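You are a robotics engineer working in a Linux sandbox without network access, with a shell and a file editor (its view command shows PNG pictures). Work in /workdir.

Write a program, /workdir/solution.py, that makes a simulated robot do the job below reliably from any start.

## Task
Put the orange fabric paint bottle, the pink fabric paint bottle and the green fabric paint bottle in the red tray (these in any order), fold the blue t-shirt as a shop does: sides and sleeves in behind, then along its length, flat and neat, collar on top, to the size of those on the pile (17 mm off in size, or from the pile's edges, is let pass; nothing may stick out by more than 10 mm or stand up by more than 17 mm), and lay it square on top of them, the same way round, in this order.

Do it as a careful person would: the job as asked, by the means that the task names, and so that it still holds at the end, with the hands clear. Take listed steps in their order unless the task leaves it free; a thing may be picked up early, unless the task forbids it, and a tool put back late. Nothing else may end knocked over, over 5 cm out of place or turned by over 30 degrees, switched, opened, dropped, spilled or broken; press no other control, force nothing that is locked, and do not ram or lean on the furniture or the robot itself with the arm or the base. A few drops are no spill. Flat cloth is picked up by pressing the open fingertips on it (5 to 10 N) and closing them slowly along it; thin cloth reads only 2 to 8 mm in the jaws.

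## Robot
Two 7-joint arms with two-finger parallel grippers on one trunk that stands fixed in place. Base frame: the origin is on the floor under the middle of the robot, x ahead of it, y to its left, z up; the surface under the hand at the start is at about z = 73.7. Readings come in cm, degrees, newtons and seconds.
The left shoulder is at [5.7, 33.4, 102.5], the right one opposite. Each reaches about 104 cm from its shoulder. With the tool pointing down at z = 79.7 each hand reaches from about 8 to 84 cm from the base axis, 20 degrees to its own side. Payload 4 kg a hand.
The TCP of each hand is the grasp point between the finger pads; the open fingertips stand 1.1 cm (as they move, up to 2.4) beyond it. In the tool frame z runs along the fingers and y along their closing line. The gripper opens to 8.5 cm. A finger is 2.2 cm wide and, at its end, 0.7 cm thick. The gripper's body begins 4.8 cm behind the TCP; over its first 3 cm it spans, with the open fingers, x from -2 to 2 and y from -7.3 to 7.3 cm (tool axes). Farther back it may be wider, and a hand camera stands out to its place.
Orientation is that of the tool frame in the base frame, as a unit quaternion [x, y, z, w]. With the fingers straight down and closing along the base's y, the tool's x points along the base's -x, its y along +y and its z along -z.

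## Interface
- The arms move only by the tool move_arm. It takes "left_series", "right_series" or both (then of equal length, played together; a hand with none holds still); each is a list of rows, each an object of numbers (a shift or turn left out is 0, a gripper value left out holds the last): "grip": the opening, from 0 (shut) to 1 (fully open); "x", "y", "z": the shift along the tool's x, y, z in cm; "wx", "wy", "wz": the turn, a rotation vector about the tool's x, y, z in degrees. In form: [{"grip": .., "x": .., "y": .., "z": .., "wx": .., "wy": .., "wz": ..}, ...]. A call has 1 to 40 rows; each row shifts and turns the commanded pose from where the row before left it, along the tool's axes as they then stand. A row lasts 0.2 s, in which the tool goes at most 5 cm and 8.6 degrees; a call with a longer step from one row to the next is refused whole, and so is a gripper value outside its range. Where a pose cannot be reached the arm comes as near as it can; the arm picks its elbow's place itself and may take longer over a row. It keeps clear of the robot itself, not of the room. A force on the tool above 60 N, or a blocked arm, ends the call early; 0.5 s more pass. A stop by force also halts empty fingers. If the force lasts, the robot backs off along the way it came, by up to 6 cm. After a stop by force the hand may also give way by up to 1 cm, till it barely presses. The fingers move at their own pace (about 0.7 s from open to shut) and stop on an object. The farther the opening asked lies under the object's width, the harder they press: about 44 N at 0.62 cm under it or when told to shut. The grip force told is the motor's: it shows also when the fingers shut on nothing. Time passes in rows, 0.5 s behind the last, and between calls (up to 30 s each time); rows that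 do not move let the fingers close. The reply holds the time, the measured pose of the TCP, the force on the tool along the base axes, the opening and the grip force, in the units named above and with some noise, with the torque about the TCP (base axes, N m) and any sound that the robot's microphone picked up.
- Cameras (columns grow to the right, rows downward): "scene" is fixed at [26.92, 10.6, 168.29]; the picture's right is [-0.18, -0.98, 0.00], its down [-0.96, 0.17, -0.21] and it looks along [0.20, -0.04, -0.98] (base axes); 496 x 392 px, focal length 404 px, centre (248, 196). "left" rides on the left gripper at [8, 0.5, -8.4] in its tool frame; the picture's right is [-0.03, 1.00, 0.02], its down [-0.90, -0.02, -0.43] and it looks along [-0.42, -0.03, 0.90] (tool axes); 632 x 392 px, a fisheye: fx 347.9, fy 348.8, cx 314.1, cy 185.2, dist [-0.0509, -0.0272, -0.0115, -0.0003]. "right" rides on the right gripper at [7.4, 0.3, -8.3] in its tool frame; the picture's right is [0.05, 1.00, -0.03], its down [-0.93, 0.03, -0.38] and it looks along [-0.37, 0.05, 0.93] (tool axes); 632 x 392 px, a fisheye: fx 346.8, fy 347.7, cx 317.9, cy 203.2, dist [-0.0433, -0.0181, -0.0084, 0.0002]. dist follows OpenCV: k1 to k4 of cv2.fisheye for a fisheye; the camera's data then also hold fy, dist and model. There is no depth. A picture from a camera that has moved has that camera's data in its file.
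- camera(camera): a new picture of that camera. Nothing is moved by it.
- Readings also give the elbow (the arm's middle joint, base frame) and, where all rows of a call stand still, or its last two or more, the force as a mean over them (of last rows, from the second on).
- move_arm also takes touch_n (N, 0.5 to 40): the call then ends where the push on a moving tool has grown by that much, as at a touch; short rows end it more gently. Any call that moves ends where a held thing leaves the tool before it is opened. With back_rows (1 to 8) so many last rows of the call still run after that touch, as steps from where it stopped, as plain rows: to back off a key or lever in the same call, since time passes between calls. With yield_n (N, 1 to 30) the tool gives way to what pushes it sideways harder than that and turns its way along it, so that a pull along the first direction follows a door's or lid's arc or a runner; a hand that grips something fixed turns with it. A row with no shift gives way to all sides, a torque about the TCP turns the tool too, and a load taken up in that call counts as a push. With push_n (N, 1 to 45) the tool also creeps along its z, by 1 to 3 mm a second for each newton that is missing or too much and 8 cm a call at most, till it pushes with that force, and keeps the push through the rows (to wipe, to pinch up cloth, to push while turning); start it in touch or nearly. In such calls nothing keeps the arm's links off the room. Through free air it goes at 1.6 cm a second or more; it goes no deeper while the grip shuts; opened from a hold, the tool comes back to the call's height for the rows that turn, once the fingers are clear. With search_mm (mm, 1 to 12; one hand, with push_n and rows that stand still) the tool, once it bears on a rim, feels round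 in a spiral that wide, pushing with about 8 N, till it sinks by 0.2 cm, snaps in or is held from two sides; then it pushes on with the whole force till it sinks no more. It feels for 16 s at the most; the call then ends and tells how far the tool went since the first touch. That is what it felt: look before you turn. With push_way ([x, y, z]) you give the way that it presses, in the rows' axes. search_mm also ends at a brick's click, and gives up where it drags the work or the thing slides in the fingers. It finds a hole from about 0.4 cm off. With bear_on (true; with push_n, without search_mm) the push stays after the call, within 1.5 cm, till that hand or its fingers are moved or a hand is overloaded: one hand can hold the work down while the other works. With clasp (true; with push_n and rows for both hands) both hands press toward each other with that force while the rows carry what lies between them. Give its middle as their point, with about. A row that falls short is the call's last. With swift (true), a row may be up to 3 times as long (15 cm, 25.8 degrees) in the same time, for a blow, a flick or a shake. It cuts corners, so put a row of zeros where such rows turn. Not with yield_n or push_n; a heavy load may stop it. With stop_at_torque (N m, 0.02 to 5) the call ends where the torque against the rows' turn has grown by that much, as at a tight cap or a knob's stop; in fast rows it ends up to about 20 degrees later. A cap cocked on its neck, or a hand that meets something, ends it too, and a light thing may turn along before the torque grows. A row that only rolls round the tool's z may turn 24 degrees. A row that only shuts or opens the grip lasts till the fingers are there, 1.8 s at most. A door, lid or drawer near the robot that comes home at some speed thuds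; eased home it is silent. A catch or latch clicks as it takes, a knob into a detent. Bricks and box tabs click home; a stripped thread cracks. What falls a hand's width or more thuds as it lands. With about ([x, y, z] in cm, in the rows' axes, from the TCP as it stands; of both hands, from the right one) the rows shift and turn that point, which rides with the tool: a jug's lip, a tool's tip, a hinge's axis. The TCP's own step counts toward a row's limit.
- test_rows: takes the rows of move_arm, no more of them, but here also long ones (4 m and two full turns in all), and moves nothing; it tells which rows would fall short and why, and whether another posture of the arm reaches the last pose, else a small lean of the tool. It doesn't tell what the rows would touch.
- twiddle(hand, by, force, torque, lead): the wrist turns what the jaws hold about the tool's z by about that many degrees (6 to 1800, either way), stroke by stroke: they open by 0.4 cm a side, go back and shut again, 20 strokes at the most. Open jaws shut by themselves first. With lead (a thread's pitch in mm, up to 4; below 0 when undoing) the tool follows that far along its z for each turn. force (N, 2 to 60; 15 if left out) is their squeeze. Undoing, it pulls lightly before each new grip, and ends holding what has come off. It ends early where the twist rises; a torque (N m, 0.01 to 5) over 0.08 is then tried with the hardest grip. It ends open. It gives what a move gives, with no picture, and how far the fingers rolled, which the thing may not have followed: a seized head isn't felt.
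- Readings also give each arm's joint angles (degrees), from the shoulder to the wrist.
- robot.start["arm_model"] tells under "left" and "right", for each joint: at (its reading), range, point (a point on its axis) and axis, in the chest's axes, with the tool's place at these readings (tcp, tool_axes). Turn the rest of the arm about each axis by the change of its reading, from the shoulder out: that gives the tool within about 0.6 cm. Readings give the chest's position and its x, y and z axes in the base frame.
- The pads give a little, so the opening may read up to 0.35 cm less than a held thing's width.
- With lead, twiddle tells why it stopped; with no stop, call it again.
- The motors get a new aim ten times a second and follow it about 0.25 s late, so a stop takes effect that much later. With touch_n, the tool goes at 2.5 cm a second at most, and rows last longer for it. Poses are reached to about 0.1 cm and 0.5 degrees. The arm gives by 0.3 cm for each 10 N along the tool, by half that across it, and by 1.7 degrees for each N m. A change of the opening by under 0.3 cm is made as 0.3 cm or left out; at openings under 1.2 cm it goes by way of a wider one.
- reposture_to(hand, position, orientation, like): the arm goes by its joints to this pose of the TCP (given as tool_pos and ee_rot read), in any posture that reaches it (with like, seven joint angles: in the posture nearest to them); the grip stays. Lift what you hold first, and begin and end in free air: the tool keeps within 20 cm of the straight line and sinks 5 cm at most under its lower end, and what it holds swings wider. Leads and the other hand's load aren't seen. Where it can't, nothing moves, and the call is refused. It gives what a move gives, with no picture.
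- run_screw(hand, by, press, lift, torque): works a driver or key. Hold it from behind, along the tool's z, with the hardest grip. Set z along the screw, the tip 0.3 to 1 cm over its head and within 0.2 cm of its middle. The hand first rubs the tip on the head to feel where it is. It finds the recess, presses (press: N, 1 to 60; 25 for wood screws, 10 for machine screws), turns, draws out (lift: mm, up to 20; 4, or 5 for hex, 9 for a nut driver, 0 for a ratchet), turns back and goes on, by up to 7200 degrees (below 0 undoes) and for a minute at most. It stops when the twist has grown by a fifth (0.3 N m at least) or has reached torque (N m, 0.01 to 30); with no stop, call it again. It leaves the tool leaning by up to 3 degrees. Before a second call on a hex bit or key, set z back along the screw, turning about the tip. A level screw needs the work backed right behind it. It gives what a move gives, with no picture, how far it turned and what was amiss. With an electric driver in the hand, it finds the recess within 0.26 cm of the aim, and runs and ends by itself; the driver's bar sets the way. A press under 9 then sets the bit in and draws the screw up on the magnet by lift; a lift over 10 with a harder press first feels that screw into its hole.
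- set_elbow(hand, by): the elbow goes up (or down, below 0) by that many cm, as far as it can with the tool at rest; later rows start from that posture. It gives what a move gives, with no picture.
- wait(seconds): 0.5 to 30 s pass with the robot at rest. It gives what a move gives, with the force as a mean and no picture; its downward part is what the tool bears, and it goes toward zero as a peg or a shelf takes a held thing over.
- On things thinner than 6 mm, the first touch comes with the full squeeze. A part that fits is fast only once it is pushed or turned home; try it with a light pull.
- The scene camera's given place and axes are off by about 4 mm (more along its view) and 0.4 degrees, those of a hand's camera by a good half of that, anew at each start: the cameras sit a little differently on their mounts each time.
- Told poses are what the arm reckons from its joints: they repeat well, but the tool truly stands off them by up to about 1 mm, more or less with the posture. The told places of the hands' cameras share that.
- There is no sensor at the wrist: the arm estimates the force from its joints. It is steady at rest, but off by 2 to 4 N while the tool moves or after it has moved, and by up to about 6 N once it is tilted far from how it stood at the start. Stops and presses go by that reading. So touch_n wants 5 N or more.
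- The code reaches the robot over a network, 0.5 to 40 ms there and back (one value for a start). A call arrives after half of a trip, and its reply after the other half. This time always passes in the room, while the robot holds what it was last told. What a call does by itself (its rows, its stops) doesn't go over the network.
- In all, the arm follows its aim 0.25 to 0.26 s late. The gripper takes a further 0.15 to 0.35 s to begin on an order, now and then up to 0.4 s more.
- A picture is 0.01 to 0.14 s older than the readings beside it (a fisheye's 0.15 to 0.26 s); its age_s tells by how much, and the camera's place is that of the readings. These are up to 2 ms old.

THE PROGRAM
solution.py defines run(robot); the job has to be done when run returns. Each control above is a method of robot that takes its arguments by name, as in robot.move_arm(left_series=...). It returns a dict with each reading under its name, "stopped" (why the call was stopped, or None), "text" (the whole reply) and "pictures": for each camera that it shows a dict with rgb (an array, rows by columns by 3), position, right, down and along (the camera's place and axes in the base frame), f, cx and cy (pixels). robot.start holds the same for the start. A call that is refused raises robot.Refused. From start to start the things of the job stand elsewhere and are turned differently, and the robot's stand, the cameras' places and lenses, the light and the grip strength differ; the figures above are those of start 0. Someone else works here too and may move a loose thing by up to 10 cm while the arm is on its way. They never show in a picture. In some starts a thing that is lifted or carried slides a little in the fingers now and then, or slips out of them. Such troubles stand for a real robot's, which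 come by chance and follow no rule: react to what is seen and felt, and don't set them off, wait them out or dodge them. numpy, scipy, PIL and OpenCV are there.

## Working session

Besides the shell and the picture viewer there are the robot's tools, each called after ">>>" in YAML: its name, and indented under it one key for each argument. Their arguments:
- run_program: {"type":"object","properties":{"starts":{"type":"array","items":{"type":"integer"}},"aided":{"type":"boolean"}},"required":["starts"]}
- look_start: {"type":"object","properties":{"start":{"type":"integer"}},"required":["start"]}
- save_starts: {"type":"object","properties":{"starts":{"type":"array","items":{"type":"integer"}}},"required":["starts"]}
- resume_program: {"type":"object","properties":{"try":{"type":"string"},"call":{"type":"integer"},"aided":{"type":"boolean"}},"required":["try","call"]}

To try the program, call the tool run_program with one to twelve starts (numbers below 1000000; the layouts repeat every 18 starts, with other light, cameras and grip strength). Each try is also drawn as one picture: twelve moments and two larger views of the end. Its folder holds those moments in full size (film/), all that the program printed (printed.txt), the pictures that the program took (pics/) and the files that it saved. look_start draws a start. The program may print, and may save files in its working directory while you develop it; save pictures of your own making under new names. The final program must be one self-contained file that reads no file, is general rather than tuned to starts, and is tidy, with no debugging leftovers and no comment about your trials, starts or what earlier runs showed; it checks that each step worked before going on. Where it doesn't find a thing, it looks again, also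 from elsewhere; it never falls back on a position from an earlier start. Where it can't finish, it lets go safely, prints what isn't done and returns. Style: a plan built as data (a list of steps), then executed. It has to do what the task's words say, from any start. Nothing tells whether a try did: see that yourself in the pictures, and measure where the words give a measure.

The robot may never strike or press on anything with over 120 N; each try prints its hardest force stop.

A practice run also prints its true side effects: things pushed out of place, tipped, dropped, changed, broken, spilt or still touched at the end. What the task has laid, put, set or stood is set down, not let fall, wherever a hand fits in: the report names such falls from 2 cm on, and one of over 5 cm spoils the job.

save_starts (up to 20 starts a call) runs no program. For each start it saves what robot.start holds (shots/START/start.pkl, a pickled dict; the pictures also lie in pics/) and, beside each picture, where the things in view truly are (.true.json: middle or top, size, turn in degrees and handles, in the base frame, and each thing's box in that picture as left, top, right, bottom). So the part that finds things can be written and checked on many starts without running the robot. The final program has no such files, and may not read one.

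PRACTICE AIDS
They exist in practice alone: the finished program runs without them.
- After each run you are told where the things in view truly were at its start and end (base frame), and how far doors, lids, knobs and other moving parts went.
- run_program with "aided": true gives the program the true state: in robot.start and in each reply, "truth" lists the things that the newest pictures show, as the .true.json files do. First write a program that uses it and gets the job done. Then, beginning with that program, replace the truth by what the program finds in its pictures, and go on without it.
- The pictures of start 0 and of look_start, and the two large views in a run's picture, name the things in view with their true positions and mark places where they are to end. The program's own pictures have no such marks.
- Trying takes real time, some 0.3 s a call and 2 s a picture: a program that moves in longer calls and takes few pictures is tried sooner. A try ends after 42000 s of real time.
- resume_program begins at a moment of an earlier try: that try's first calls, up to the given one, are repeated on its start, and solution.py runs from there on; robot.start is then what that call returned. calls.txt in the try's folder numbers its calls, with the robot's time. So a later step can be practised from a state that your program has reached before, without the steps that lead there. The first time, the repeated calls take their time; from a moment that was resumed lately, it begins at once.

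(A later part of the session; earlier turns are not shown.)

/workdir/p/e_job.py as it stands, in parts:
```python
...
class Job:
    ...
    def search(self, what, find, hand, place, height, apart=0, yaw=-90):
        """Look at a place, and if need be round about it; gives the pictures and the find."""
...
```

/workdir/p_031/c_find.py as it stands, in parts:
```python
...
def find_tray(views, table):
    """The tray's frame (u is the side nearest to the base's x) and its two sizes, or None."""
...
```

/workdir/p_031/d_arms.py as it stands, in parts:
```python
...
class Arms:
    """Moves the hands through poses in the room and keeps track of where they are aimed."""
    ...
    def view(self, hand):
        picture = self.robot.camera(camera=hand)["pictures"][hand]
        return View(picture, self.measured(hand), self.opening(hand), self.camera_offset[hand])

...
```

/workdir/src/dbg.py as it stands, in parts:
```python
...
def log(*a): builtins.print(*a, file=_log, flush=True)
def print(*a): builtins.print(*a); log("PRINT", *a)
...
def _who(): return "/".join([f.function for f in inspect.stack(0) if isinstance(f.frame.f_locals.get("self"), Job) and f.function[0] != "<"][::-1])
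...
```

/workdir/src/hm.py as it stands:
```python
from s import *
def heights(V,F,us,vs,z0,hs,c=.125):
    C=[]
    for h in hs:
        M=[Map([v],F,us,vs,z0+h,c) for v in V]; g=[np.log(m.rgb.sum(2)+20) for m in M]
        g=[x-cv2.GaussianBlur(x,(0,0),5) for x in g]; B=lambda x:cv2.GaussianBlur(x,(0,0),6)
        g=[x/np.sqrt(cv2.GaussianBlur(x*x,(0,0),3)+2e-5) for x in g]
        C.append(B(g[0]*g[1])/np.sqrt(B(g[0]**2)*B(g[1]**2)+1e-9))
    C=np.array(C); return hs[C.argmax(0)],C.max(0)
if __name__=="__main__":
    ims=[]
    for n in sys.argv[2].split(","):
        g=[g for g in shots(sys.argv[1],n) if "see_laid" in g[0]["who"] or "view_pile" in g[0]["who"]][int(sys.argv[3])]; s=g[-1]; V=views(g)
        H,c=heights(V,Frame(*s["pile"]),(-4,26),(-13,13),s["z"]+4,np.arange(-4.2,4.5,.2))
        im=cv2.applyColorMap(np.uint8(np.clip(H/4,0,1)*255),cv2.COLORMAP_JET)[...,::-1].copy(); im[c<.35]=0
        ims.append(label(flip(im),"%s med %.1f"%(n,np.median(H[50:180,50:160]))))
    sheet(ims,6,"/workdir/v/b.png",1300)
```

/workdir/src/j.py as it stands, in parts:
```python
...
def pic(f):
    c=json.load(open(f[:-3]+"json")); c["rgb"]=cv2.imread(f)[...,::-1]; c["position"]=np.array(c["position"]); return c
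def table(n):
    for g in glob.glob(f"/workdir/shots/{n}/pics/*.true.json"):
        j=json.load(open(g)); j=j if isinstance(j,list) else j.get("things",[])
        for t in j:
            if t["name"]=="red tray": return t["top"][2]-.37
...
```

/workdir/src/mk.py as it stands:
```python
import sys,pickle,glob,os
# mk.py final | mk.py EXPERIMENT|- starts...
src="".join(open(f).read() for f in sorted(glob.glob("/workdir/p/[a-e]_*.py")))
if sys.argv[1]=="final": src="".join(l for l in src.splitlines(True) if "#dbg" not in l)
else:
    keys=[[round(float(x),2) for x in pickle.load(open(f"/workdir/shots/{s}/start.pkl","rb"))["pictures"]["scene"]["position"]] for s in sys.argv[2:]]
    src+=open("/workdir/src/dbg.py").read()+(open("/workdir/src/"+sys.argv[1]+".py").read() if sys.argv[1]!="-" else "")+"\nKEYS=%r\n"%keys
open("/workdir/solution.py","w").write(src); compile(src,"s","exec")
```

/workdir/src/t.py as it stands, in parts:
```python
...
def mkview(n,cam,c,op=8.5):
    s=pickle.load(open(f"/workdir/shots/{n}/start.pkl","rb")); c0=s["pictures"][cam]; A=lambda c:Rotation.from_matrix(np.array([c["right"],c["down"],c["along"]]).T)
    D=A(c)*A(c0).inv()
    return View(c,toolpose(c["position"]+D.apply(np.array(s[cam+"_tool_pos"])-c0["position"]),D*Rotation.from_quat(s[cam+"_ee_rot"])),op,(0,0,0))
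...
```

>>> run_program:
  starts: [3020,3021,3022,3023,3024,3025,3026,3027,3028,3029,3030,3031]

```text
start 3020: the program ran to its end; ended at 422 s after 218 calls; force stops 0; side effects: none; picture: runs/034_start3020/film.png
truly, at the start (base frame, cm): fabric paint bottle middle [44.0, 17.1, 79.5], turned -86.0 degrees; red tray top [59.2, 13.8, 74.9], turned -96.0 degrees; fabric paint bottle middle [40.5, 12.0, 79.5], turned -112.0 degrees; fabric paint bottle middle [57.1, 4.1, 79.5], turned -101.0 degrees; blue t-shirt middle [61.3, -16.7, 74.9], its own corners (two of the hem, then the upper outer ends) [[56.8, -24.6, 76.4], [39.0, 1.1, 75.7], [74.3, 7.1, 74.7], [69.3, -43.1, 74.8]], the middle of its top edge [80.5, -18.9, 74.7], 93% lying open; bottle tray middle [59.2, 13.8, 75.6], turned -96.0 degrees
truly, at the end (base frame, cm): fabric paint bottle middle [63.1, 16.1, 79.9], turned -112.0 degrees; red tray top [59.2, 13.8, 74.9], turned -96.0 degrees; fabric paint bottle middle [55.4, 17.0, 79.9], turned -134.0 degrees; fabric paint bottle middle [57.9, 11.5, 79.9], turned -63.0 degrees; blue t-shirt middle [53.3, -63.9, 79.4], its own corners (two of the hem, then the upper outer ends) [[51.9, -53.6, 79.8], [59.3, -54.2, 79.0], [48.9, -59.4, 80.0], [57.9, -62.1, 79.2]], the middle of its top edge [55.7, -52.3, 79.1], 27% lying open; folded white t-shirt middle [53.3, -62.8, 77.2]; folded yellow t-shirt middle [52.8, -62.0, 75.4]

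start 3021: the program ran to its end; ended at 479 s after 255 calls; force stops 0; side effects: none; picture: runs/034_start3021/film.png
truly, at the start (base frame, cm): fabric paint bottle middle [42.1, 21.7, 79.4], turned -89.0 degrees; red tray top [56.6, 19.8, 75.2], turned -84.0 degrees; fabric paint bottle middle [42.6, 15.9, 79.4], turned -44.0 degrees; fabric paint bottle middle [39.0, 8.2, 79.4], turned -80.0 degrees; blue t-shirt middle [63.5, -10.3, 75.1], its own corners (two of the hem, then the upper outer ends) [[42.2, -29.0, 74.9], [38.9, 4.2, 74.9], [73.1, 6.9, 76.1], [77.6, -33.9, 75.0]], the middle of its top edge [83.5, -7.8, 74.9], 100% lying open; bottle tray middle [56.6, 19.8, 75.9], turned -84.0 degrees
truly, at the end (base frame, cm): fabric paint bottle middle [58.7, 24.9, 79.8], turned -129.0 degrees; red tray top [55.5, 21.5, 75.2], turned -75.0 degrees; fabric paint bottle middle [49.7, 22.8, 79.8], turned -64.0 degrees; fabric paint bottle middle [55.1, 18.3, 79.8], turned -16.0 degrees; blue t-shirt middle [68.8, -54.2, 79.7], its own corners (two of the hem, then the upper outer ends) [[71.3, -43.6, 79.4], [77.2, -48.7, 79.3], [64.1, -49.5, 80.4], [75.3, -55.5, 79.6]], the middle of its top edge [75.5, -44.2, 78.9], 28% lying open; folded white t-shirt middle [70.0, -52.8, 77.6]; folded yellow t-shirt middle [69.9, -51.9, 75.7]; bottle tray middle [55.5, 21.5, 75.9], turned -75.0 degrees

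start 3022: the program ran to its end; ended at 433 s after 219 calls; force stops 0; side effects: none; picture: runs/034_start3022/film.png
truly, at the start (base frame, cm): fabric paint bottle middle [31.9, 20.4, 78.5], turned -178.0 degrees; red tray top [47.1, 18.2, 73.8], turned -89.0 degrees; fabric paint bottle middle [36.7, 29.7, 78.5], turned -7.0 degrees; fabric paint bottle middle [45.3, 7.6, 78.5], turned -78.0 degrees; blue t-shirt middle [52.0, -12.5, 73.6], its own corners (two of the hem, then the upper outer ends) [[29.0, -29.3, 73.5], [35.1, -9.1, 75.7], [62.7, 13.2, 73.6], [63.9, -37.2, 73.7]], the middle of its top edge [72.1, -11.8, 73.5], 100% lying open; bottle tray middle [47.1, 18.2, 74.4], turned -89.0 degrees
truly, at the end (base frame, cm): fabric paint bottle middle [51.1, 21.0, 78.9], turned 158.0 degrees; red tray top [47.1, 18.2, 73.8], turned -89.0 degrees; fabric paint bottle middle [43.3, 21.0, 78.9], turned -43.0 degrees; fabric paint bottle middle [46.3, 16.0, 78.9], turned -28.0 degrees; blue t-shirt middle [45.3, -51.7, 78.3], its own corners (two of the hem, then the upper outer ends) [[56.4, -47.3, 78.2], [55.4, -54.4, 77.8], [48.5, -45.4, 78.8], [47.7, -58.3, 78.5]], the middle of its top edge [57.0, -52.2, 77.6], 27% lying open; folded white t-shirt middle [47.1, -51.6, 76.2]; folded yellow t-shirt middle [47.8, -50.9, 74.3]; bottle tray middle [47.1, 18.2, 74.4], turned -89.0 degrees

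start 3023: the program ran to its end; ended at 435 s after 219 calls; force stops 0; side effects: none; picture: runs/034_start3023/film.png
truly, at the start (base frame, cm): fabric paint bottle middle [34.4, 14.6, 77.7], turned -113.0 degrees; red tray top [47.6, 15.4, 73.5], turned -90.0 degrees; fabric paint bottle middle [47.0, 25.3, 77.7], turned -109.0 degrees; fabric paint bottle middle [33.3, 7.7, 77.7], turned -101.0 degrees; blue t-shirt middle [51.6, -15.1, 73.5], its own corners (two of the hem, then the upper outer ends) [[28.8, -31.8, 73.3], [28.7, 1.5, 73.3], [63.8, 9.5, 73.4], [63.9, -39.4, 73.8]], the middle of its top edge [66.8, -15.9, 74.9], 98% lying open; bottle tray middle [47.6, 15.4, 74.2], turned -90.0 degrees; ribbon reel middle [79.6, 45.8, 74.2], turned -106.0 degrees
truly, at the end (base frame, cm): fabric paint bottle middle [51.6, 18.7, 78.1], turned -170.0 degrees; red tray top [47.6, 15.4, 73.5], turned -90.0 degrees; fabric paint bottle middle [43.4, 18.4, 78.1], turned -154.0 degrees; fabric paint bottle middle [47.0, 12.3, 78.1], turned -43.0 degrees; blue t-shirt middle [46.4, -61.4, 78.0], its own corners (two of the hem, then the upper outer ends) [[57.2, -58.3, 77.6], [55.9, -64.7, 77.6], [50.1, -56.4, 78.3], [48.5, -66.5, 77.9]], the middle of its top edge [58.1, -61.9, 77.6], 27% lying open; folded white t-shirt middle [47.7, -61.5, 75.9]; folded yellow t-shirt middle [48.3, -60.9, 74.1]; bottle tray middle [47.6, 15.4, 74.2], turned -90.0 degrees

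start 3024: the program ran to its end; ended at 434 s after 227 calls; force stops 0; side effects: none; picture: runs/034_start3024/film.png
truly, at the start (base frame, cm): fabric paint bottle middle [41.4, 22.6, 78.2], turned -169.0 degrees; red tray top [56.2, 20.8, 74.1], turned -84.0 degrees; fabric paint bottle middle [39.6, 10.8, 78.2], turned -84.0 degrees; fabric paint bottle middle [45.0, 16.5, 78.2], turned -98.0 degrees; blue t-shirt middle [63.0, -8.2, 74.0], its own corners (two of the hem, then the upper outer ends) [[42.3, -28.0, 73.9], [38.8, 5.0, 73.9], [72.4, 17.1, 73.9], [66.5, -17.3, 76.2]], the middle of its top edge [83.5, -7.1, 73.9], 97% lying open; bottle tray middle [56.2, 20.8, 74.8], turned -84.0 degrees
truly, at the end (base frame, cm): fabric paint bottle middle [59.8, 24.0, 78.7], turned 149.0 degrees; red tray top [56.3, 20.8, 74.1], turned -84.0 degrees; fabric paint bottle middle [51.9, 23.5, 78.7], turned -104.0 degrees; fabric paint bottle middle [56.0, 17.8, 78.7], turned -55.0 degrees; blue t-shirt middle [68.9, -51.2, 78.6], its own corners (two of the hem, then the upper outer ends) [[78.7, -48.8, 78.3], [78.7, -52.7, 78.8], [71.6, -44.9, 79.0], [72.9, -56.2, 78.4]], the middle of its top edge [80.2, -49.3, 78.0], 27% lying open; folded yellow t-shirt middle [71.3, -50.6, 74.6]; bottle tray middle [56.3, 20.8, 74.8], turned -84.0 degrees

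start 3025: the program ran to its end; ended at 522 s after 260 calls; force stops 0; side effects: none; picture: runs/034_start3025/film.png
truly, at the start (base frame, cm): fabric paint bottle middle [27.2, 15.5, 77.9], turned -88.0 degrees; red tray top [46.5, 12.1, 73.7], turned -94.0 degrees; fabric paint bottle middle [33.9, 14.5, 77.9], turned -78.0 degrees; fabric paint bottle middle [34.2, 2.8, 77.9], turned -78.0 degrees; blue t-shirt middle [48.7, -18.7, 73.6], its own corners (two of the hem, then the upper outer ends) [[25.0, -32.8, 74.7], [26.5, -0.8, 73.5], [61.7, 5.9, 73.6], [58.6, -44.5, 73.6]], the middle of its top edge [68.9, -19.9, 73.5], 100% lying open; bottle tray middle [46.5, 12.1, 74.5], turned -94.0 degrees; folded white t-shirt middle [40.3, -56.7, 76.3]; folded yellow t-shirt middle [40.9, -56.1, 74.3]
truly, at the end (base frame, cm): fabric paint bottle middle [49.3, 14.6, 78.3], turned -99.0 degrees; red tray top [46.5, 12.1, 73.7], turned -94.0 degrees; fabric paint bottle middle [42.2, 15.1, 78.3], turned -109.0 degrees; fabric paint bottle middle [45.5, 9.4, 78.3], turned -20.0 degrees; blue t-shirt middle [38.9, -56.4, 77.8], its own corners (two of the hem, then the upper outer ends) [[48.6, -54.5, 78.8], [49.4, -57.3, 78.0], [41.3, -51.6, 78.3], [41.2, -62.2, 77.9]], the middle of its top edge [49.8, -55.4, 78.5], 24% lying open; folded yellow t-shirt middle [40.9, -56.1, 74.2]; bottle tray middle [46.5, 12.1, 74.5], turned -94.0 degrees

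start 3026: the program ran to its end; ended at 444 s after 223 calls; force stops 0; side effects: none; picture: runs/034_start3026/film.png
truly, at the start (base frame, cm): fabric paint bottle middle [32.5, 13.3, 80.2], turned -84.0 degrees; red tray top [48.7, 8.0, 75.4], turned -97.0 degrees; fabric paint bottle middle [33.6, 8.5, 80.2], turned -105.0 degrees; fabric paint bottle middle [41.4, -1.3, 80.2], turned -93.0 degrees; blue t-shirt middle [49.2, -22.8, 75.2], its own corners (two of the hem, then the upper outer ends) [[24.7, -36.8, 75.1], [28.2, -3.7, 75.2], [63.8, 0.8, 75.2], [57.6, -48.7, 75.6]], the middle of its top edge [68.9, -25.4, 75.1], 100% lying open; bottle tray middle [48.7, 8.0, 76.0], turned -97.0 degrees
truly, at the end (base frame, cm): fabric paint bottle middle [53.6, 10.7, 80.6], turned -138.0 degrees; red tray top [48.7, 8.0, 75.4], turned -97.0 degrees; fabric paint bottle middle [45.3, 11.7, 80.6], turned -128.0 degrees; fabric paint bottle middle [47.8, 5.6, 80.6], turned -43.0 degrees; blue t-shirt middle [48.0, -65.7, 79.9], its own corners (two of the hem, then the upper outer ends) [[52.6, -74.7, 79.9], [45.2, -76.2, 79.4], [53.8, -68.6, 80.3], [43.5, -69.4, 79.8]], the middle of its top edge [50.9, -77.3, 79.2], 28% lying open

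start 3027: the program ran to its end; ended at 399 s after 211 calls; force stops 0; side effects: none; picture: runs/034_start3027/film.png
truly, at the start (base frame, cm): fabric paint bottle middle [54.9, 29.5, 78.6], turned 158.0 degrees; red tray top [59.3, 17.8, 74.3], turned -89.0 degrees; fabric paint bottle middle [42.8, 14.3, 78.6], turned -98.0 degrees; fabric paint bottle middle [56.4, 7.0, 78.6], turned -99.0 degrees; blue t-shirt middle [63.8, -12.6, 74.1], its own corners (two of the hem, then the upper outer ends) [[40.8, -29.6, 74.1], [40.4, 3.7, 74.1], [74.9, 12.8, 74.2], [75.6, -37.7, 74.2]], the middle of its top edge [84.0, -12.3, 74.1], 100% lying open; bottle tray middle [59.3, 17.8, 75.1], turned -89.0 degrees
truly, at the end (base frame, cm): fabric paint bottle middle [62.7, 20.3, 79.1], turned 124.0 degrees; red tray top [59.3, 17.8, 74.3], turned -89.0 degrees; fabric paint bottle middle [55.0, 20.4, 79.1], turned -122.0 degrees; fabric paint bottle middle [58.3, 15.3, 79.1], turned -56.0 degrees; blue t-shirt middle [63.0, -50.4, 78.9], its own corners (two of the hem, then the upper outer ends) [[73.0, -47.7, 78.8], [73.4, -51.5, 78.4], [65.5, -44.8, 79.5], [66.5, -55.5, 78.8]], the middle of its top edge [74.4, -49.1, 78.6], 26% lying open; folded white t-shirt middle [64.4, -50.1, 76.7]; folded yellow t-shirt middle [64.9, -49.4, 74.8]; bottle tray middle [59.3, 17.8, 75.1], turned -89.0 degrees

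start 3028: the program ran to its end; ended at 539 s after 261 calls; force stops 0; side effects: none; picture: runs/034_start3028/film.png
truly, at the start (base frame, cm): fabric paint bottle middle [44.1, 15.2, 77.7], turned -112.0 degrees; red tray top [60.2, 7.0, 73.5], turned -96.0 degrees; fabric paint bottle middle [52.4, -3.3, 77.7], turned -102.0 degrees; fabric paint bottle middle [42.6, -2.0, 77.7], turned -106.0 degrees; blue t-shirt middle [61.2, -23.8, 73.3], its own corners (two of the hem, then the upper outer ends) [[36.4, -38.0, 73.3], [39.8, -4.9, 73.4], [75.2, 0.1, 73.4], [70.0, -50.1, 73.4]], the middle of its top edge [81.3, -25.9, 73.3], 100% lying open; bottle tray middle [60.2, 7.0, 74.2], turned -96.0 degrees
truly, at the end (base frame, cm): fabric paint bottle middle [64.4, 9.4, 78.1], turned -140.0 degrees; red tray top [60.2, 7.0, 73.5], turned -96.0 degrees; fabric paint bottle middle [56.5, 10.4, 78.1], turned -124.0 degrees; fabric paint bottle middle [59.3, 4.0, 78.1], turned -53.0 degrees; blue t-shirt middle [58.7, -62.0, 77.6], its own corners (two of the hem, then the upper outer ends) [[69.1, -61.8, 78.4], [68.9, -63.1, 78.5], [62.2, -56.3, 78.3], [61.4, -67.8, 77.5]], the middle of its top edge [69.2, -62.4, 78.9], 25% lying open; folded white t-shirt middle [60.5, -62.1, 75.6]; folded yellow t-shirt middle [61.2, -61.4, 74.0]

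start 3029: the program ran to its end; ended at 465 s after 229 calls; force stops 0; side effects: none; picture: runs/034_start3029/film.png
truly, at the start (base frame, cm): fabric paint bottle middle [38.7, -0.4, 79.0], turned -179.0 degrees; red tray top [53.7, 1.7, 74.4], turned -93.0 degrees; fabric paint bottle middle [35.1, 7.5, 79.0], turned -30.0 degrees; fabric paint bottle middle [34.0, -8.2, 79.0], turned -91.0 degrees; blue t-shirt middle [56.2, -28.9, 74.3], its own corners (two of the hem, then the upper outer ends) [[41.0, -36.7, 76.7], [33.7, -11.2, 74.2], [68.9, -4.4, 74.3], [66.1, -54.8, 74.2]], the middle of its top edge [76.2, -30.1, 74.2], 100% lying open; bottle tray middle [53.7, 1.7, 75.1], turned -93.0 degrees
truly, at the end (base frame, cm): fabric paint bottle middle [58.0, 4.9, 79.4], turned 142.0 degrees; red tray top [53.7, 1.7, 74.4], turned -93.0 degrees; fabric paint bottle middle [49.7, 5.4, 79.4], turned -55.0 degrees; fabric paint bottle middle [52.6, -1.2, 79.4], turned 169.0 degrees; blue t-shirt middle [37.7, -73.0, 78.8], its own corners (two of the hem, then the upper outer ends) [[47.5, -77.0, 78.9], [44.8, -80.7, 78.5], [43.4, -70.6, 79.2], [36.3, -78.7, 78.7]], the middle of its top edge [47.2, -79.4, 78.2], 27% lying open; folded white t-shirt middle [39.4, -73.9, 76.8]; folded yellow t-shirt middle [40.3, -73.8, 74.9]

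start 3030: the program ran to its end; ended at 408 s after 218 calls; force stops 0; side effects: none; picture: runs/034_start3030/film.png
truly, at the start (base frame, cm): fabric paint bottle middle [40.8, 11.1, 78.2], turned -100.0 degrees; red tray top [58.1, 14.6, 73.5], turned -86.0 degrees; fabric paint bottle middle [39.3, 18.7, 78.2], turned -38.0 degrees; fabric paint bottle middle [49.4, 3.1, 78.2], turned -73.0 degrees; blue t-shirt middle [64.9, -15.1, 73.5], its own corners (two of the hem, then the upper outer ends) [[54.7, -18.4, 74.7], [40.2, -0.8, 73.3], [74.1, 10.6, 73.4], [77.9, -39.8, 73.4]], the middle of its top edge [84.8, -13.9, 73.3], 99% lying open; bottle tray middle [58.1, 14.6, 74.2], turned -86.0 degrees; ribbon reel middle [87.5, 45.7, 74.3], turned -111.0 degrees
truly, at the end (base frame, cm): fabric paint bottle middle [61.4, 18.3, 78.6], turned -132.0 degrees; red tray top [58.1, 14.6, 73.5], turned -86.0 degrees; fabric paint bottle middle [53.6, 17.9, 78.6], turned -65.0 degrees; fabric paint bottle middle [57.5, 11.5, 78.6], turned -32.0 degrees; blue t-shirt middle [62.2, -61.9, 78.0], its own corners (two of the hem, then the upper outer ends) [[64.5, -53.0, 77.9], [68.8, -54.4, 77.6], [58.7, -56.6, 78.2], [68.5, -61.2, 77.8]], the middle of its top edge [67.6, -51.2, 77.3], 28% lying open; folded white t-shirt middle [63.2, -60.5, 75.9]; folded yellow t-shirt middle [62.9, -59.6, 74.0]; bottle tray middle [58.1, 14.6, 74.2], turned -86.0 degrees

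start 3031: the program ran to its end; ended at 459 s after 238 calls; force stops 0; side effects: none; picture: runs/034_start3031/film.png
truly, at the start (base frame, cm): fabric paint bottle middle [44.7, 20.2, 80.1], turned -104.0 degrees; red tray top [42.9, 8.5, 75.3], turned -90.0 degrees; fabric paint bottle middle [28.5, 11.6, 80.1], turned 12.0 degrees; fabric paint bottle middle [28.2, 3.8, 80.1], turned -86.0 degrees; blue t-shirt middle [46.8, -22.0, 75.1], its own corners (two of the hem, then the upper outer ends) [[23.5, -38.5, 75.1], [23.7, -5.2, 75.1], [58.4, 3.1, 75.2], [58.1, -47.3, 75.2]], the middle of its top edge [67.1, -22.2, 75.0], 100% lying open; bottle tray middle [42.9, 8.5, 76.0], turned -90.0 degrees; ribbon reel middle [75.0, 37.9, 75.9], turned -102.0 degrees
truly, at the end (base frame, cm): fabric paint bottle middle [46.4, 6.3, 80.5], turned -140.0 degrees; red tray top [42.2, 4.0, 75.3], turned -102.0 degrees; fabric paint bottle middle [39.2, 7.9, 80.5], turned -26.0 degrees; fabric paint bottle middle [40.9, 1.5, 80.5], turned -30.0 degrees; blue t-shirt middle [35.6, -62.7, 79.7], its own corners (two of the hem, then the upper outer ends) [[43.0, -53.9, 79.8], [46.4, -61.9, 79.3], [36.7, -56.3, 80.0], [40.1, -67.1, 79.6]], the middle of its top edge [46.3, -58.0, 79.1], 28% lying open; folded white t-shirt middle [36.9, -62.0, 77.7]; folded yellow t-shirt middle [37.2, -61.1, 75.8]; ribbon reel middle [75.0, 37.9, 75.9], turned -102.0 degrees
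```

>>> save_starts:
  starts: [3020,3021,3022,3023,3024,3025,3026,3027,3028,3029,3030,3031]

```text
shots/3020: start.pkl, pics/000_scene.true.json, pics/000_right.true.json, pics/000_left.true.json
shots/3021: start.pkl, pics/000_scene.true.json, pics/000_right.true.json, pics/000_left.true.json
shots/3022: start.pkl, pics/000_scene.true.json, pics/000_right.true.json, pics/000_left.true.json
shots/3023: start.pkl, pics/000_scene.true.json, pics/000_right.true.json, pics/000_left.true.json
shots/3024: start.pkl, pics/000_scene.true.json, pics/000_right.true.json, pics/000_left.true.json
shots/3025: start.pkl, pics/000_scene.true.json, pics/000_right.true.json, pics/000_left.true.json
shots/3026: start.pkl, pics/000_scene.true.json, pics/000_right.true.json, pics/000_left.true.json
shots/3027: start.pkl, pics/000_scene.true.json, pics/000_right.true.json, pics/000_left.true.json
shots/3028: start.pkl, pics/000_scene.true.json, pics/000_right.true.json, pics/000_left.true.json
shots/3029: start.pkl, pics/000_scene.true.json, pics/000_right.true.json, pics/000_left.true.json
shots/3030: start.pkl, pics/000_scene.true.json, pics/000_right.true.json, pics/000_left.true.json
shots/3031: start.pkl, pics/000_scene.true.json, pics/000_right.true.json, pics/000_left.true.json
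```

```bash
cd /workdir/src; python3 j.py 034; cp ../v/a.png ../v/b.png; python3 k.py 034:30{20,21,22,23,24,26,27,29,30,31} | grep -v " 1 pile"; python3 k.py 034:3025 034:3028; cat > q4.py <<'E'
from j import *
for n in (3021,3031):
    z=table(n); o=""
    for f in sorted(glob.glob(f"/workdir/runs/034_start{n}/pics/*_left.png")):
        r=find_tray([mkview(n,"left",pic(f))],z); o+=" | "+f.split("/")[-1][:3]+(" %.1f,%.1f,%.0f"%(*r[0].origin,r[0].yaw) if r else " -")
    print(n,o)
E
python3 q4.py
```

```text
3020 L14 looks 2 size 23.0x18.9 turn +0.7 | out: fold -0.6 collar +1.3 r +0.8 l -0.5 | height med 2.6 p99 4.4 (56%) 
3021 L15 looks 2 size 23.5x19.1 turn +3.8 | out: fold +0.3 collar +0.9 r +0.6 l -0.1 | height med 2.8 p99 4.4 (70%) 
3022 L16 looks 2 size 23.1x18.2 turn -1.9 | out: fold +0.5 collar +0.3 r +0.3 l -0.7 | height med 2.2 p99 3.8 (81%) 
3023 L17 looks 2 size 22.9x18.3 turn -0.3 | out: fold +0.1 collar +0.5 r +0.1 l -0.4 | height med 2.2 p99 4.4 (71%) 
3024 L0  looks 2 size 22.6x18.8 turn +1.4 | out: fold +0.5 collar -0.2 r -0.1 l +0.3 | height med 1.8 p99 3.2 (57%) 
3025 L1  looks 4 size 22.2x17.4 turn +0.9 | out: fold -0.4 collar +0.3 r -0.9 l -0.3 | height med 1.6 p99 2.6 (83%) 
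3026 L2  looks 2 size 22.8x19.5 turn +2.7 | out: fold +0.3 collar +0.2 r +0.8 l +0.1 | height med 2.2 p99 4.0 (65%) 
3027 L3  looks 2 size 22.3x18.4 turn -0.5 | out: fold -0.1 collar +0.1 r +0.1 l -0.3 | height med 2.4 p99 3.8 (83%) 
3028 L4  looks 6 size 21.6x18.6 turn -2.9 | out: fold -0.2 collar -0.5 r +0.4 l -0.4 | height med 1.8 p99 3.4 (77%) 
3029 L5  looks 2 size 21.8x18.3 turn -1.9 | out: fold +0.4 collar -0.9 r +0.0 l -0.3 | height med 1.2 p99 2.0 (73%) 
3030 L6  looks 2 size 23.8x18.6 turn +1.8 | out: fold +0.4 collar +1.1 r -0.1 l +0.1 | height med 2.2 p99 3.2 (66%) 
3031 L7  looks 2 size 22.4x19.0 turn -2.8 | out: fold +0.0 collar +0.1 r +0.6 l -0.2 | height med 2.2 p99 3.2 (82%) 
3020 2 pile 21.0x18.2 laid 21.6x18.4 turn +0.7 du [0.4 0.6 0.4 0.6] dv [-0.4 -0.6 -0.1 -0.3]
3021 2 pile 21.1x18.1 laid 22.2x18.3 turn +3.5 du [-0.9  0.2 -0.5  0.7] dv [-0.5 -0.7  0.9  0.7]
3022 2 pile 20.6x17.9 laid 21.6x18.1 turn -1.4 du [-0.2 -0.6  0.2 -0.2] dv [ 0.1 -0.1 -0.4 -0.6]
3023 2 pile 20.7x18.2 laid 21.9x17.9 turn -0.2 du [-0.1 -0.2  0.5  0.4] dv [-0.3 -0.  -0.4 -0.1]
3024 2 pile 20.6x18.1 laid 21.4x18.5 turn +1.5 du [-0.8 -0.3 -0.6 -0.1] dv [ 0.2 -0.2  0.7  0.3]
3026 2 pile 20.7x18.2 laid 21.8x18.5 turn +2.8 du [-0.7  0.2 -0.3  0.6] dv [-0.5 -0.8  0.6  0.3]
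3027 2 pile 20.7x18.0 laid 21.2x17.9 turn -0.5 du [ 0.2  0.   0.1 -0. ] dv [-0.2 -0.1 -0.4 -0.3]
3029 2 pile 20.4x17.8 laid 21.1x17.9 turn -2.1 du [-0.1 -0.8  0.  -0.6] dv [ 0.  -0.1 -0.7 -0.8]
3030 2 pile 20.6x17.9 laid 22.3x18.3 turn +1.3 du [-0.6 -0.2  0.5  0.9] dv [ 0.  -0.3  0.6  0.2]
3031 2 pile 20.8x17.9 laid 21.4x18.7 turn -2.7 du [ 0.5 -0.4  0.5 -0.4] dv [ 0.6 -0.2 -0.4 -1.1]
3025 1 pile 20.6x17.8 laid 21.0x16.3 turn -3.0 du [1.2 0.3 0.9 0.1] dv [-0.9  0.6 -2.  -0.5]
3025 2 pile 20.6x17.8 laid 21.4x17.2 turn -2.7 du [ 0.2 -0.6  0.4 -0.4] dv [-0.4  0.2 -1.4 -0.8]
3025 3 pile 20.6x17.8 laid 18.4x17.0 turn +1.2 du [ 2.8  3.1 -0.   0.3] dv [-0.3  0.5  0.1  0.9]
3025 4 pile 20.6x17.8 laid 19.7x17.3 turn +1.2 du [ 1.2  1.5 -0.3  0.1] dv [-0.2  0.4  0.2  0.8]
3028 1 pile 20.6x17.9 laid 20.5x17.9 turn +0.7 du [ 0.2  0.4 -0.5 -0.2] dv [-0.9 -0.9 -0.6 -0.6]
3028 2 pile 20.6x17.9 laid 21.5x18.0 turn -1.9 du [-0.6 -1.2 -0.4 -1. ] dv [-0.5 -0.7 -1.2 -1.3]
3028 3 pile 20.6x17.9 laid 19.4x17.9 turn -6.3 du [ 2.8  0.9  0.9 -1.1] dv [ 0.2  0.3 -2.  -1.9]
3028 4 pile 20.6x17.9 laid 20.4x18.2 turn -7.0 du [ 1.4 -0.8  0.5 -1.7] dv [ 0.7  0.6 -1.8 -1.9]
3028 5 pile 20.6x17.9 laid 18.4x18.1 turn -1.8 du [ 2.5  1.9 -0.3 -0.9] dv [ 0.2 -0.1 -0.4 -0.6]
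3028 6 pile 20.6x17.9 laid 20.0x18.2 turn -2.8 du [ 0.7 -0.2 -0.5 -1.4] dv [ 0.4  0.1 -0.6 -0.8]
3021  | 000 56.4,19.3,5 | 016 - | 019 56.4,20.0,6 | 022 56.4,19.8,6 | 024 56.5,19.7,5 | 042 56.4,20.0,5 | 044 56.3,19.8,6 | 048 56.4,20.0,5 | 050 56.4,19.8,6 | 053 - | 069 56.3,20.0,5 | 071 56.3,19.8,6 | 074 - | 091 56.4,20.0,5 | 094 56.3,19.8,6 | 097 56.4,20.0,5 | 099 56.3,19.8,5 | 102 - | 118 56.4,20.0,5 | 121 56.3,19.8,6
3031  | 000 43.1,8.5,0 | 016 42.9,9.5,0 | 020 42.9,8.6,0 | 022 42.9,8.6,0 | 025 39.5,9.0,0 | 045 42.2,4.1,-11 | 047 42.3,4.3,-12 | 050 42.0,4.8,-12 | 068 42.3,4.1,-12 | 070 42.2,4.2,-12 | 074 42.3,4.1,-12 | 076 42.3,4.2,-12 | 079 42.0,4.2,-11 | 096 42.3,4.1,-12 | 098 42.3,4.2,-12 | 102 42.3,4.1,-12 | 104 42.2,4.2,-12 | 106 - | 123 42.3,4.1,-12 | 125 42.3,4.2,-11
```

View /workdir/v/b.png

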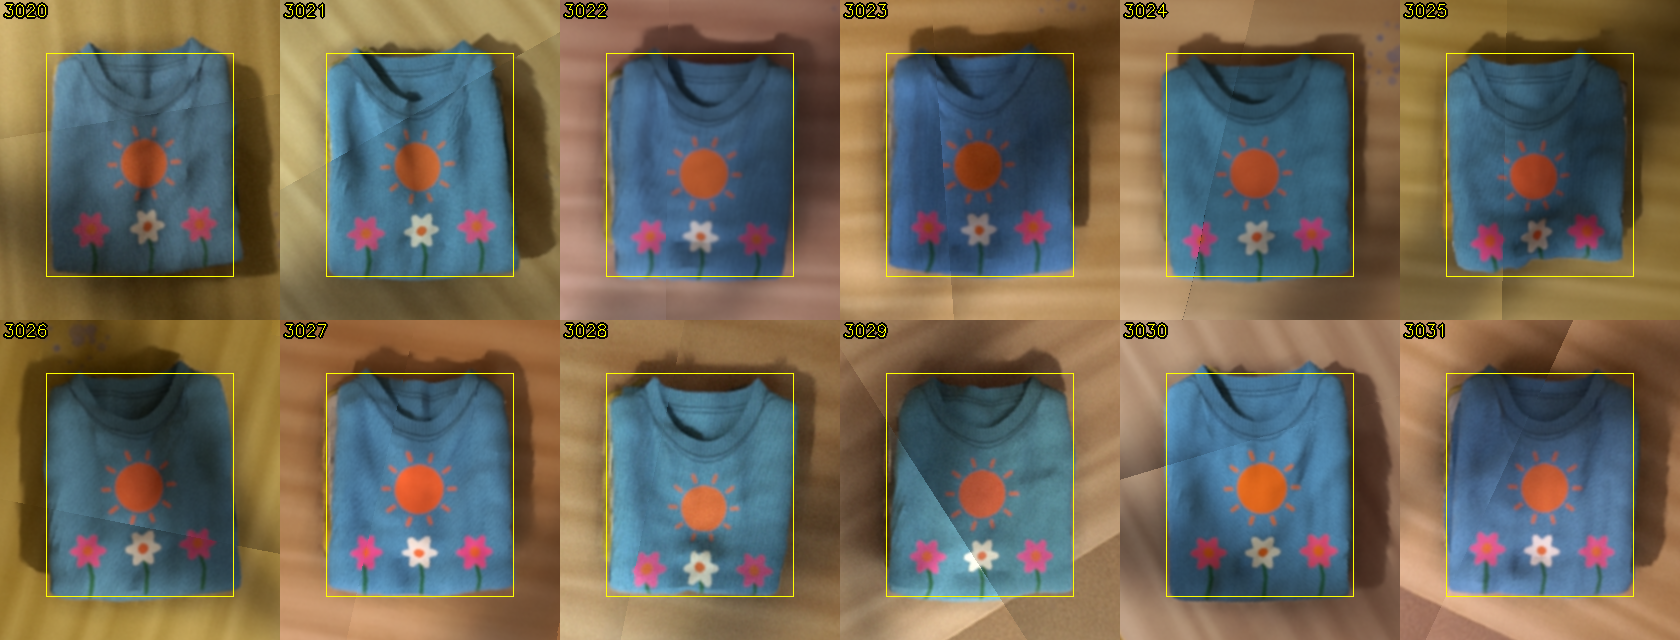

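View /workdir/v/a.png

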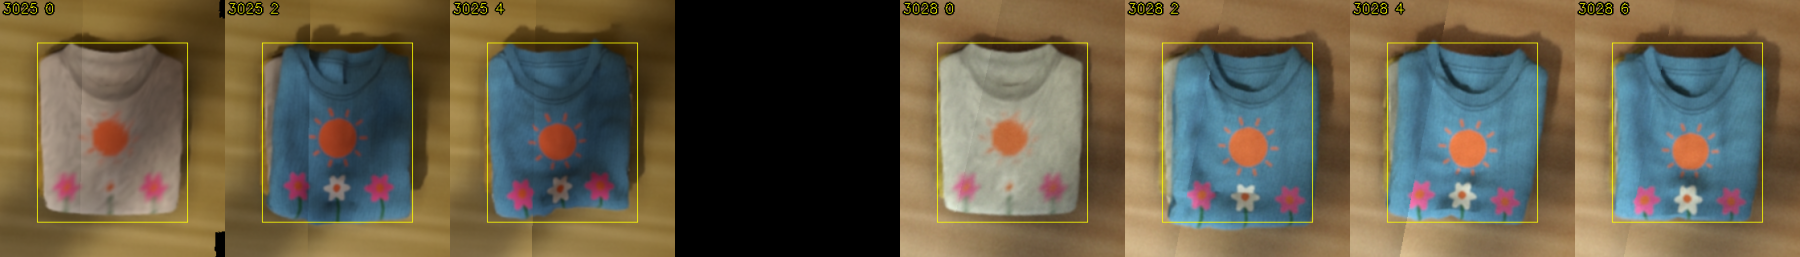

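View /workdir/runs/034_start3031/film.png

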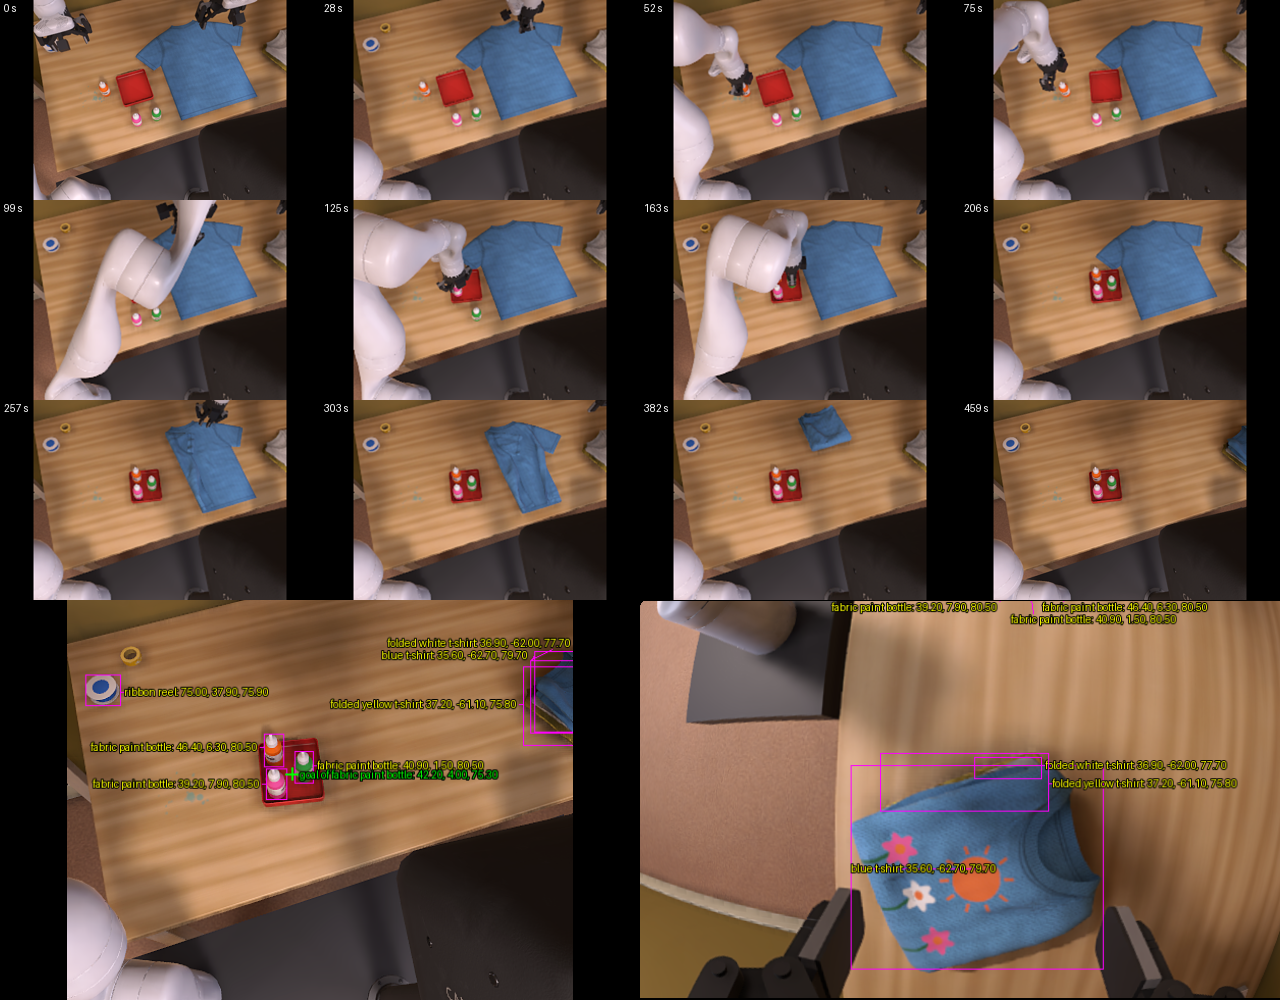

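View /workdir/runs/034_start3021/film.png

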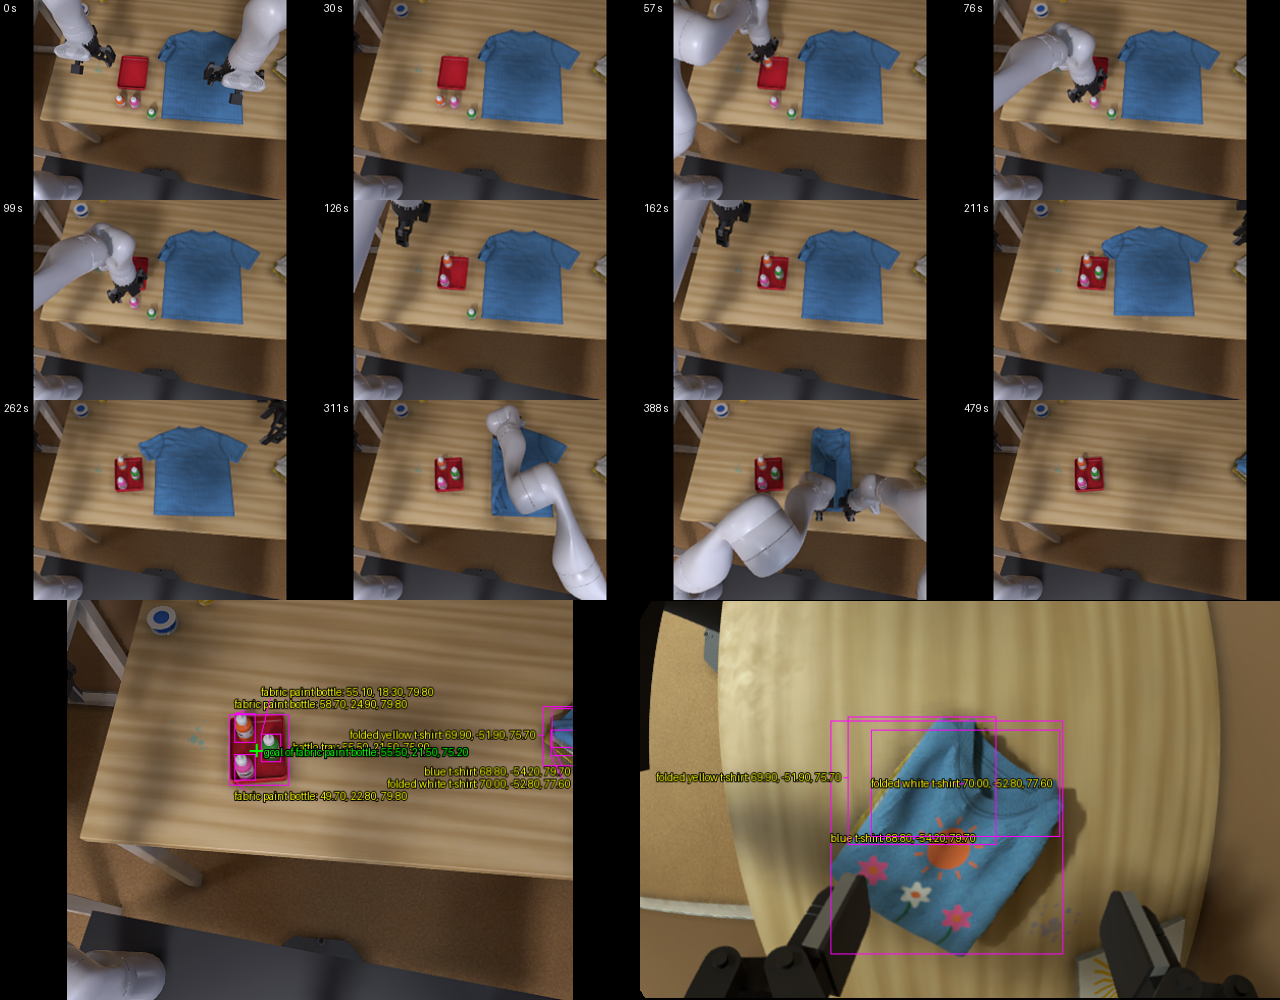

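```bash
cd /workdir && sed -n 19,42p runs/034_start3031/calls.txt | tr '\n' ';'; cat > src/x6.py <<'E'

def snap(self, tag, hand):
    self.arms.view(hand); SHOTS[-1]["tag"] = tag
    log("TAG", tag, [(t["name"][:12], t.get("centre") or t.get("top"), t.get("yaw")) for t in SHOTS[-1]["truth"] if "bottle" in t["name"]])
_go = Arms.go
def go(self, hand, *poses, **o):
    w = _who()
    if w.endswith("carry_bottle") and len(poses) > 1:
        ok = True
        for p in poses:
            ok = ok and _go(self, hand, p, **o); snap(JOB[-1], "carry", hand)
        return ok
    r = _go(self, hand, *poses, **o)
    if re.search("brush|smooth/stroke", w): snap(JOB[-1], "smooth", "left")
    return r
Arms.go = go
def setup():
    global PLAN
    PLAN = PLAN[:4] if VAR == 0 else PLAN[:10]
E
python3 src/mk.py x6 3031 3021
```

```text
19 41.5 s camera;20 43.0 s move_arm;21 46.7 s move_arm;22 47.8 s move_arm;23 49.0 s move_arm;24 50.3 s move_arm;25 51.5 s move_arm;26 52.4 s move_arm;27 55.0 s move_arm;28 57.3 s move_arm;29 59.6 s move_arm;30 61.8 s move_arm;31 63.1 s move_arm;32 64.5 s move_arm;33 68.5 s reposture_to;34 69.8 s move_arm;35 69.8 s camera;36 71.4 s move_arm;37 71.4 s camera;38 74.5 s move_arm;39 74.6 s camera;40 76.0 s move_arm;41 79.7 s move_arm;42 80.8 s move_arm;
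```

>>> run_program:
  starts: [3031,3021]
  aided: true

```text
start 3031: the program ran to its end; ended at 153 s after 96 calls; force stops 0; side effects: none; picture: runs/036_start3031/film.png
truly, at the start (base frame, cm): fabric paint bottle middle [44.7, 20.2, 80.1], turned -104.0 degrees; red tray top [42.9, 8.5, 75.3], turned -90.0 degrees; fabric paint bottle middle [28.5, 11.6, 80.1], turned 12.0 degrees; fabric paint bottle middle [28.2, 3.8, 80.1], turned -86.0 degrees; blue t-shirt middle [46.8, -22.0, 75.1], its own corners (two of the hem, then the upper outer ends) [[23.5, -38.5, 75.1], [23.7, -5.2, 75.1], [58.4, 3.1, 75.2], [58.1, -47.3, 75.2]], the middle of its top edge [67.1, -22.2, 75.0], 100% lying open; bottle tray middle [42.9, 8.5, 76.0], turned -90.0 degrees; ribbon reel middle [75.0, 37.9, 75.9], turned -102.0 degrees
truly, at the end (base frame, cm): fabric paint bottle middle [46.3, 11.6, 80.5], turned -139.0 degrees; red tray top [42.9, 8.5, 75.3], turned -90.0 degrees; fabric paint bottle middle [39.2, 11.7, 80.5], turned -23.0 degrees; fabric paint bottle middle [42.1, 5.6, 80.5], turned 162.0 degrees; blue t-shirt middle [46.8, -22.0, 75.1], its own corners (two of the hem, then the upper outer ends) [[23.5, -38.5, 75.1], [23.7, -5.2, 75.1], [58.4, 3.1, 75.1], [58.1, -47.3, 75.1]], the middle of its top edge [67.1, -22.2, 75.0], 100% lying open; folded white t-shirt middle [36.9, -61.9, 77.8]; folded yellow t-shirt middle [37.2, -61.1, 75.9]; bottle tray middle [42.9, 8.5, 76.0], turned -90.0 degrees

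start 3021: the program ran to its end; ended at 282 s after 173 calls; force stops 0; side effects: none; picture: runs/036_start3021/film.png
truly, at the start (base frame, cm): fabric paint bottle middle [42.1, 21.7, 79.4], turned -89.0 degrees; red tray top [56.6, 19.8, 75.2], turned -84.0 degrees; fabric paint bottle middle [42.6, 15.9, 79.4], turned -44.0 degrees; fabric paint bottle middle [39.0, 8.2, 79.4], turned -80.0 degrees; blue t-shirt middle [63.5, -10.3, 75.1], its own corners (two of the hem, then the upper outer ends) [[42.2, -29.0, 74.9], [38.9, 4.2, 74.9], [73.1, 6.9, 76.1], [77.6, -33.9, 75.0]], the middle of its top edge [83.5, -7.8, 74.9], 100% lying open; bottle tray middle [56.6, 19.8, 75.9], turned -84.0 degrees
truly, at the end (base frame, cm): fabric paint bottle middle [60.2, 22.8, 79.8], turned -133.0 degrees; red tray top [56.6, 19.8, 75.2], turned -84.0 degrees; fabric paint bottle middle [51.1, 22.1, 79.8], turned -68.0 degrees; fabric paint bottle middle [55.8, 16.7, 79.8], turned -25.0 degrees; blue t-shirt middle [64.0, -11.4, 75.3], its own corners (two of the hem, then the upper outer ends) [[43.1, -28.0, 74.9], [44.4, -9.1, 75.3], [75.6, -12.4, 77.1], [78.8, -30.5, 74.9]], the middle of its top edge [82.8, -4.1, 74.9], 74% lying open; bottle tray middle [56.6, 19.8, 75.9], turned -84.0 degrees
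```

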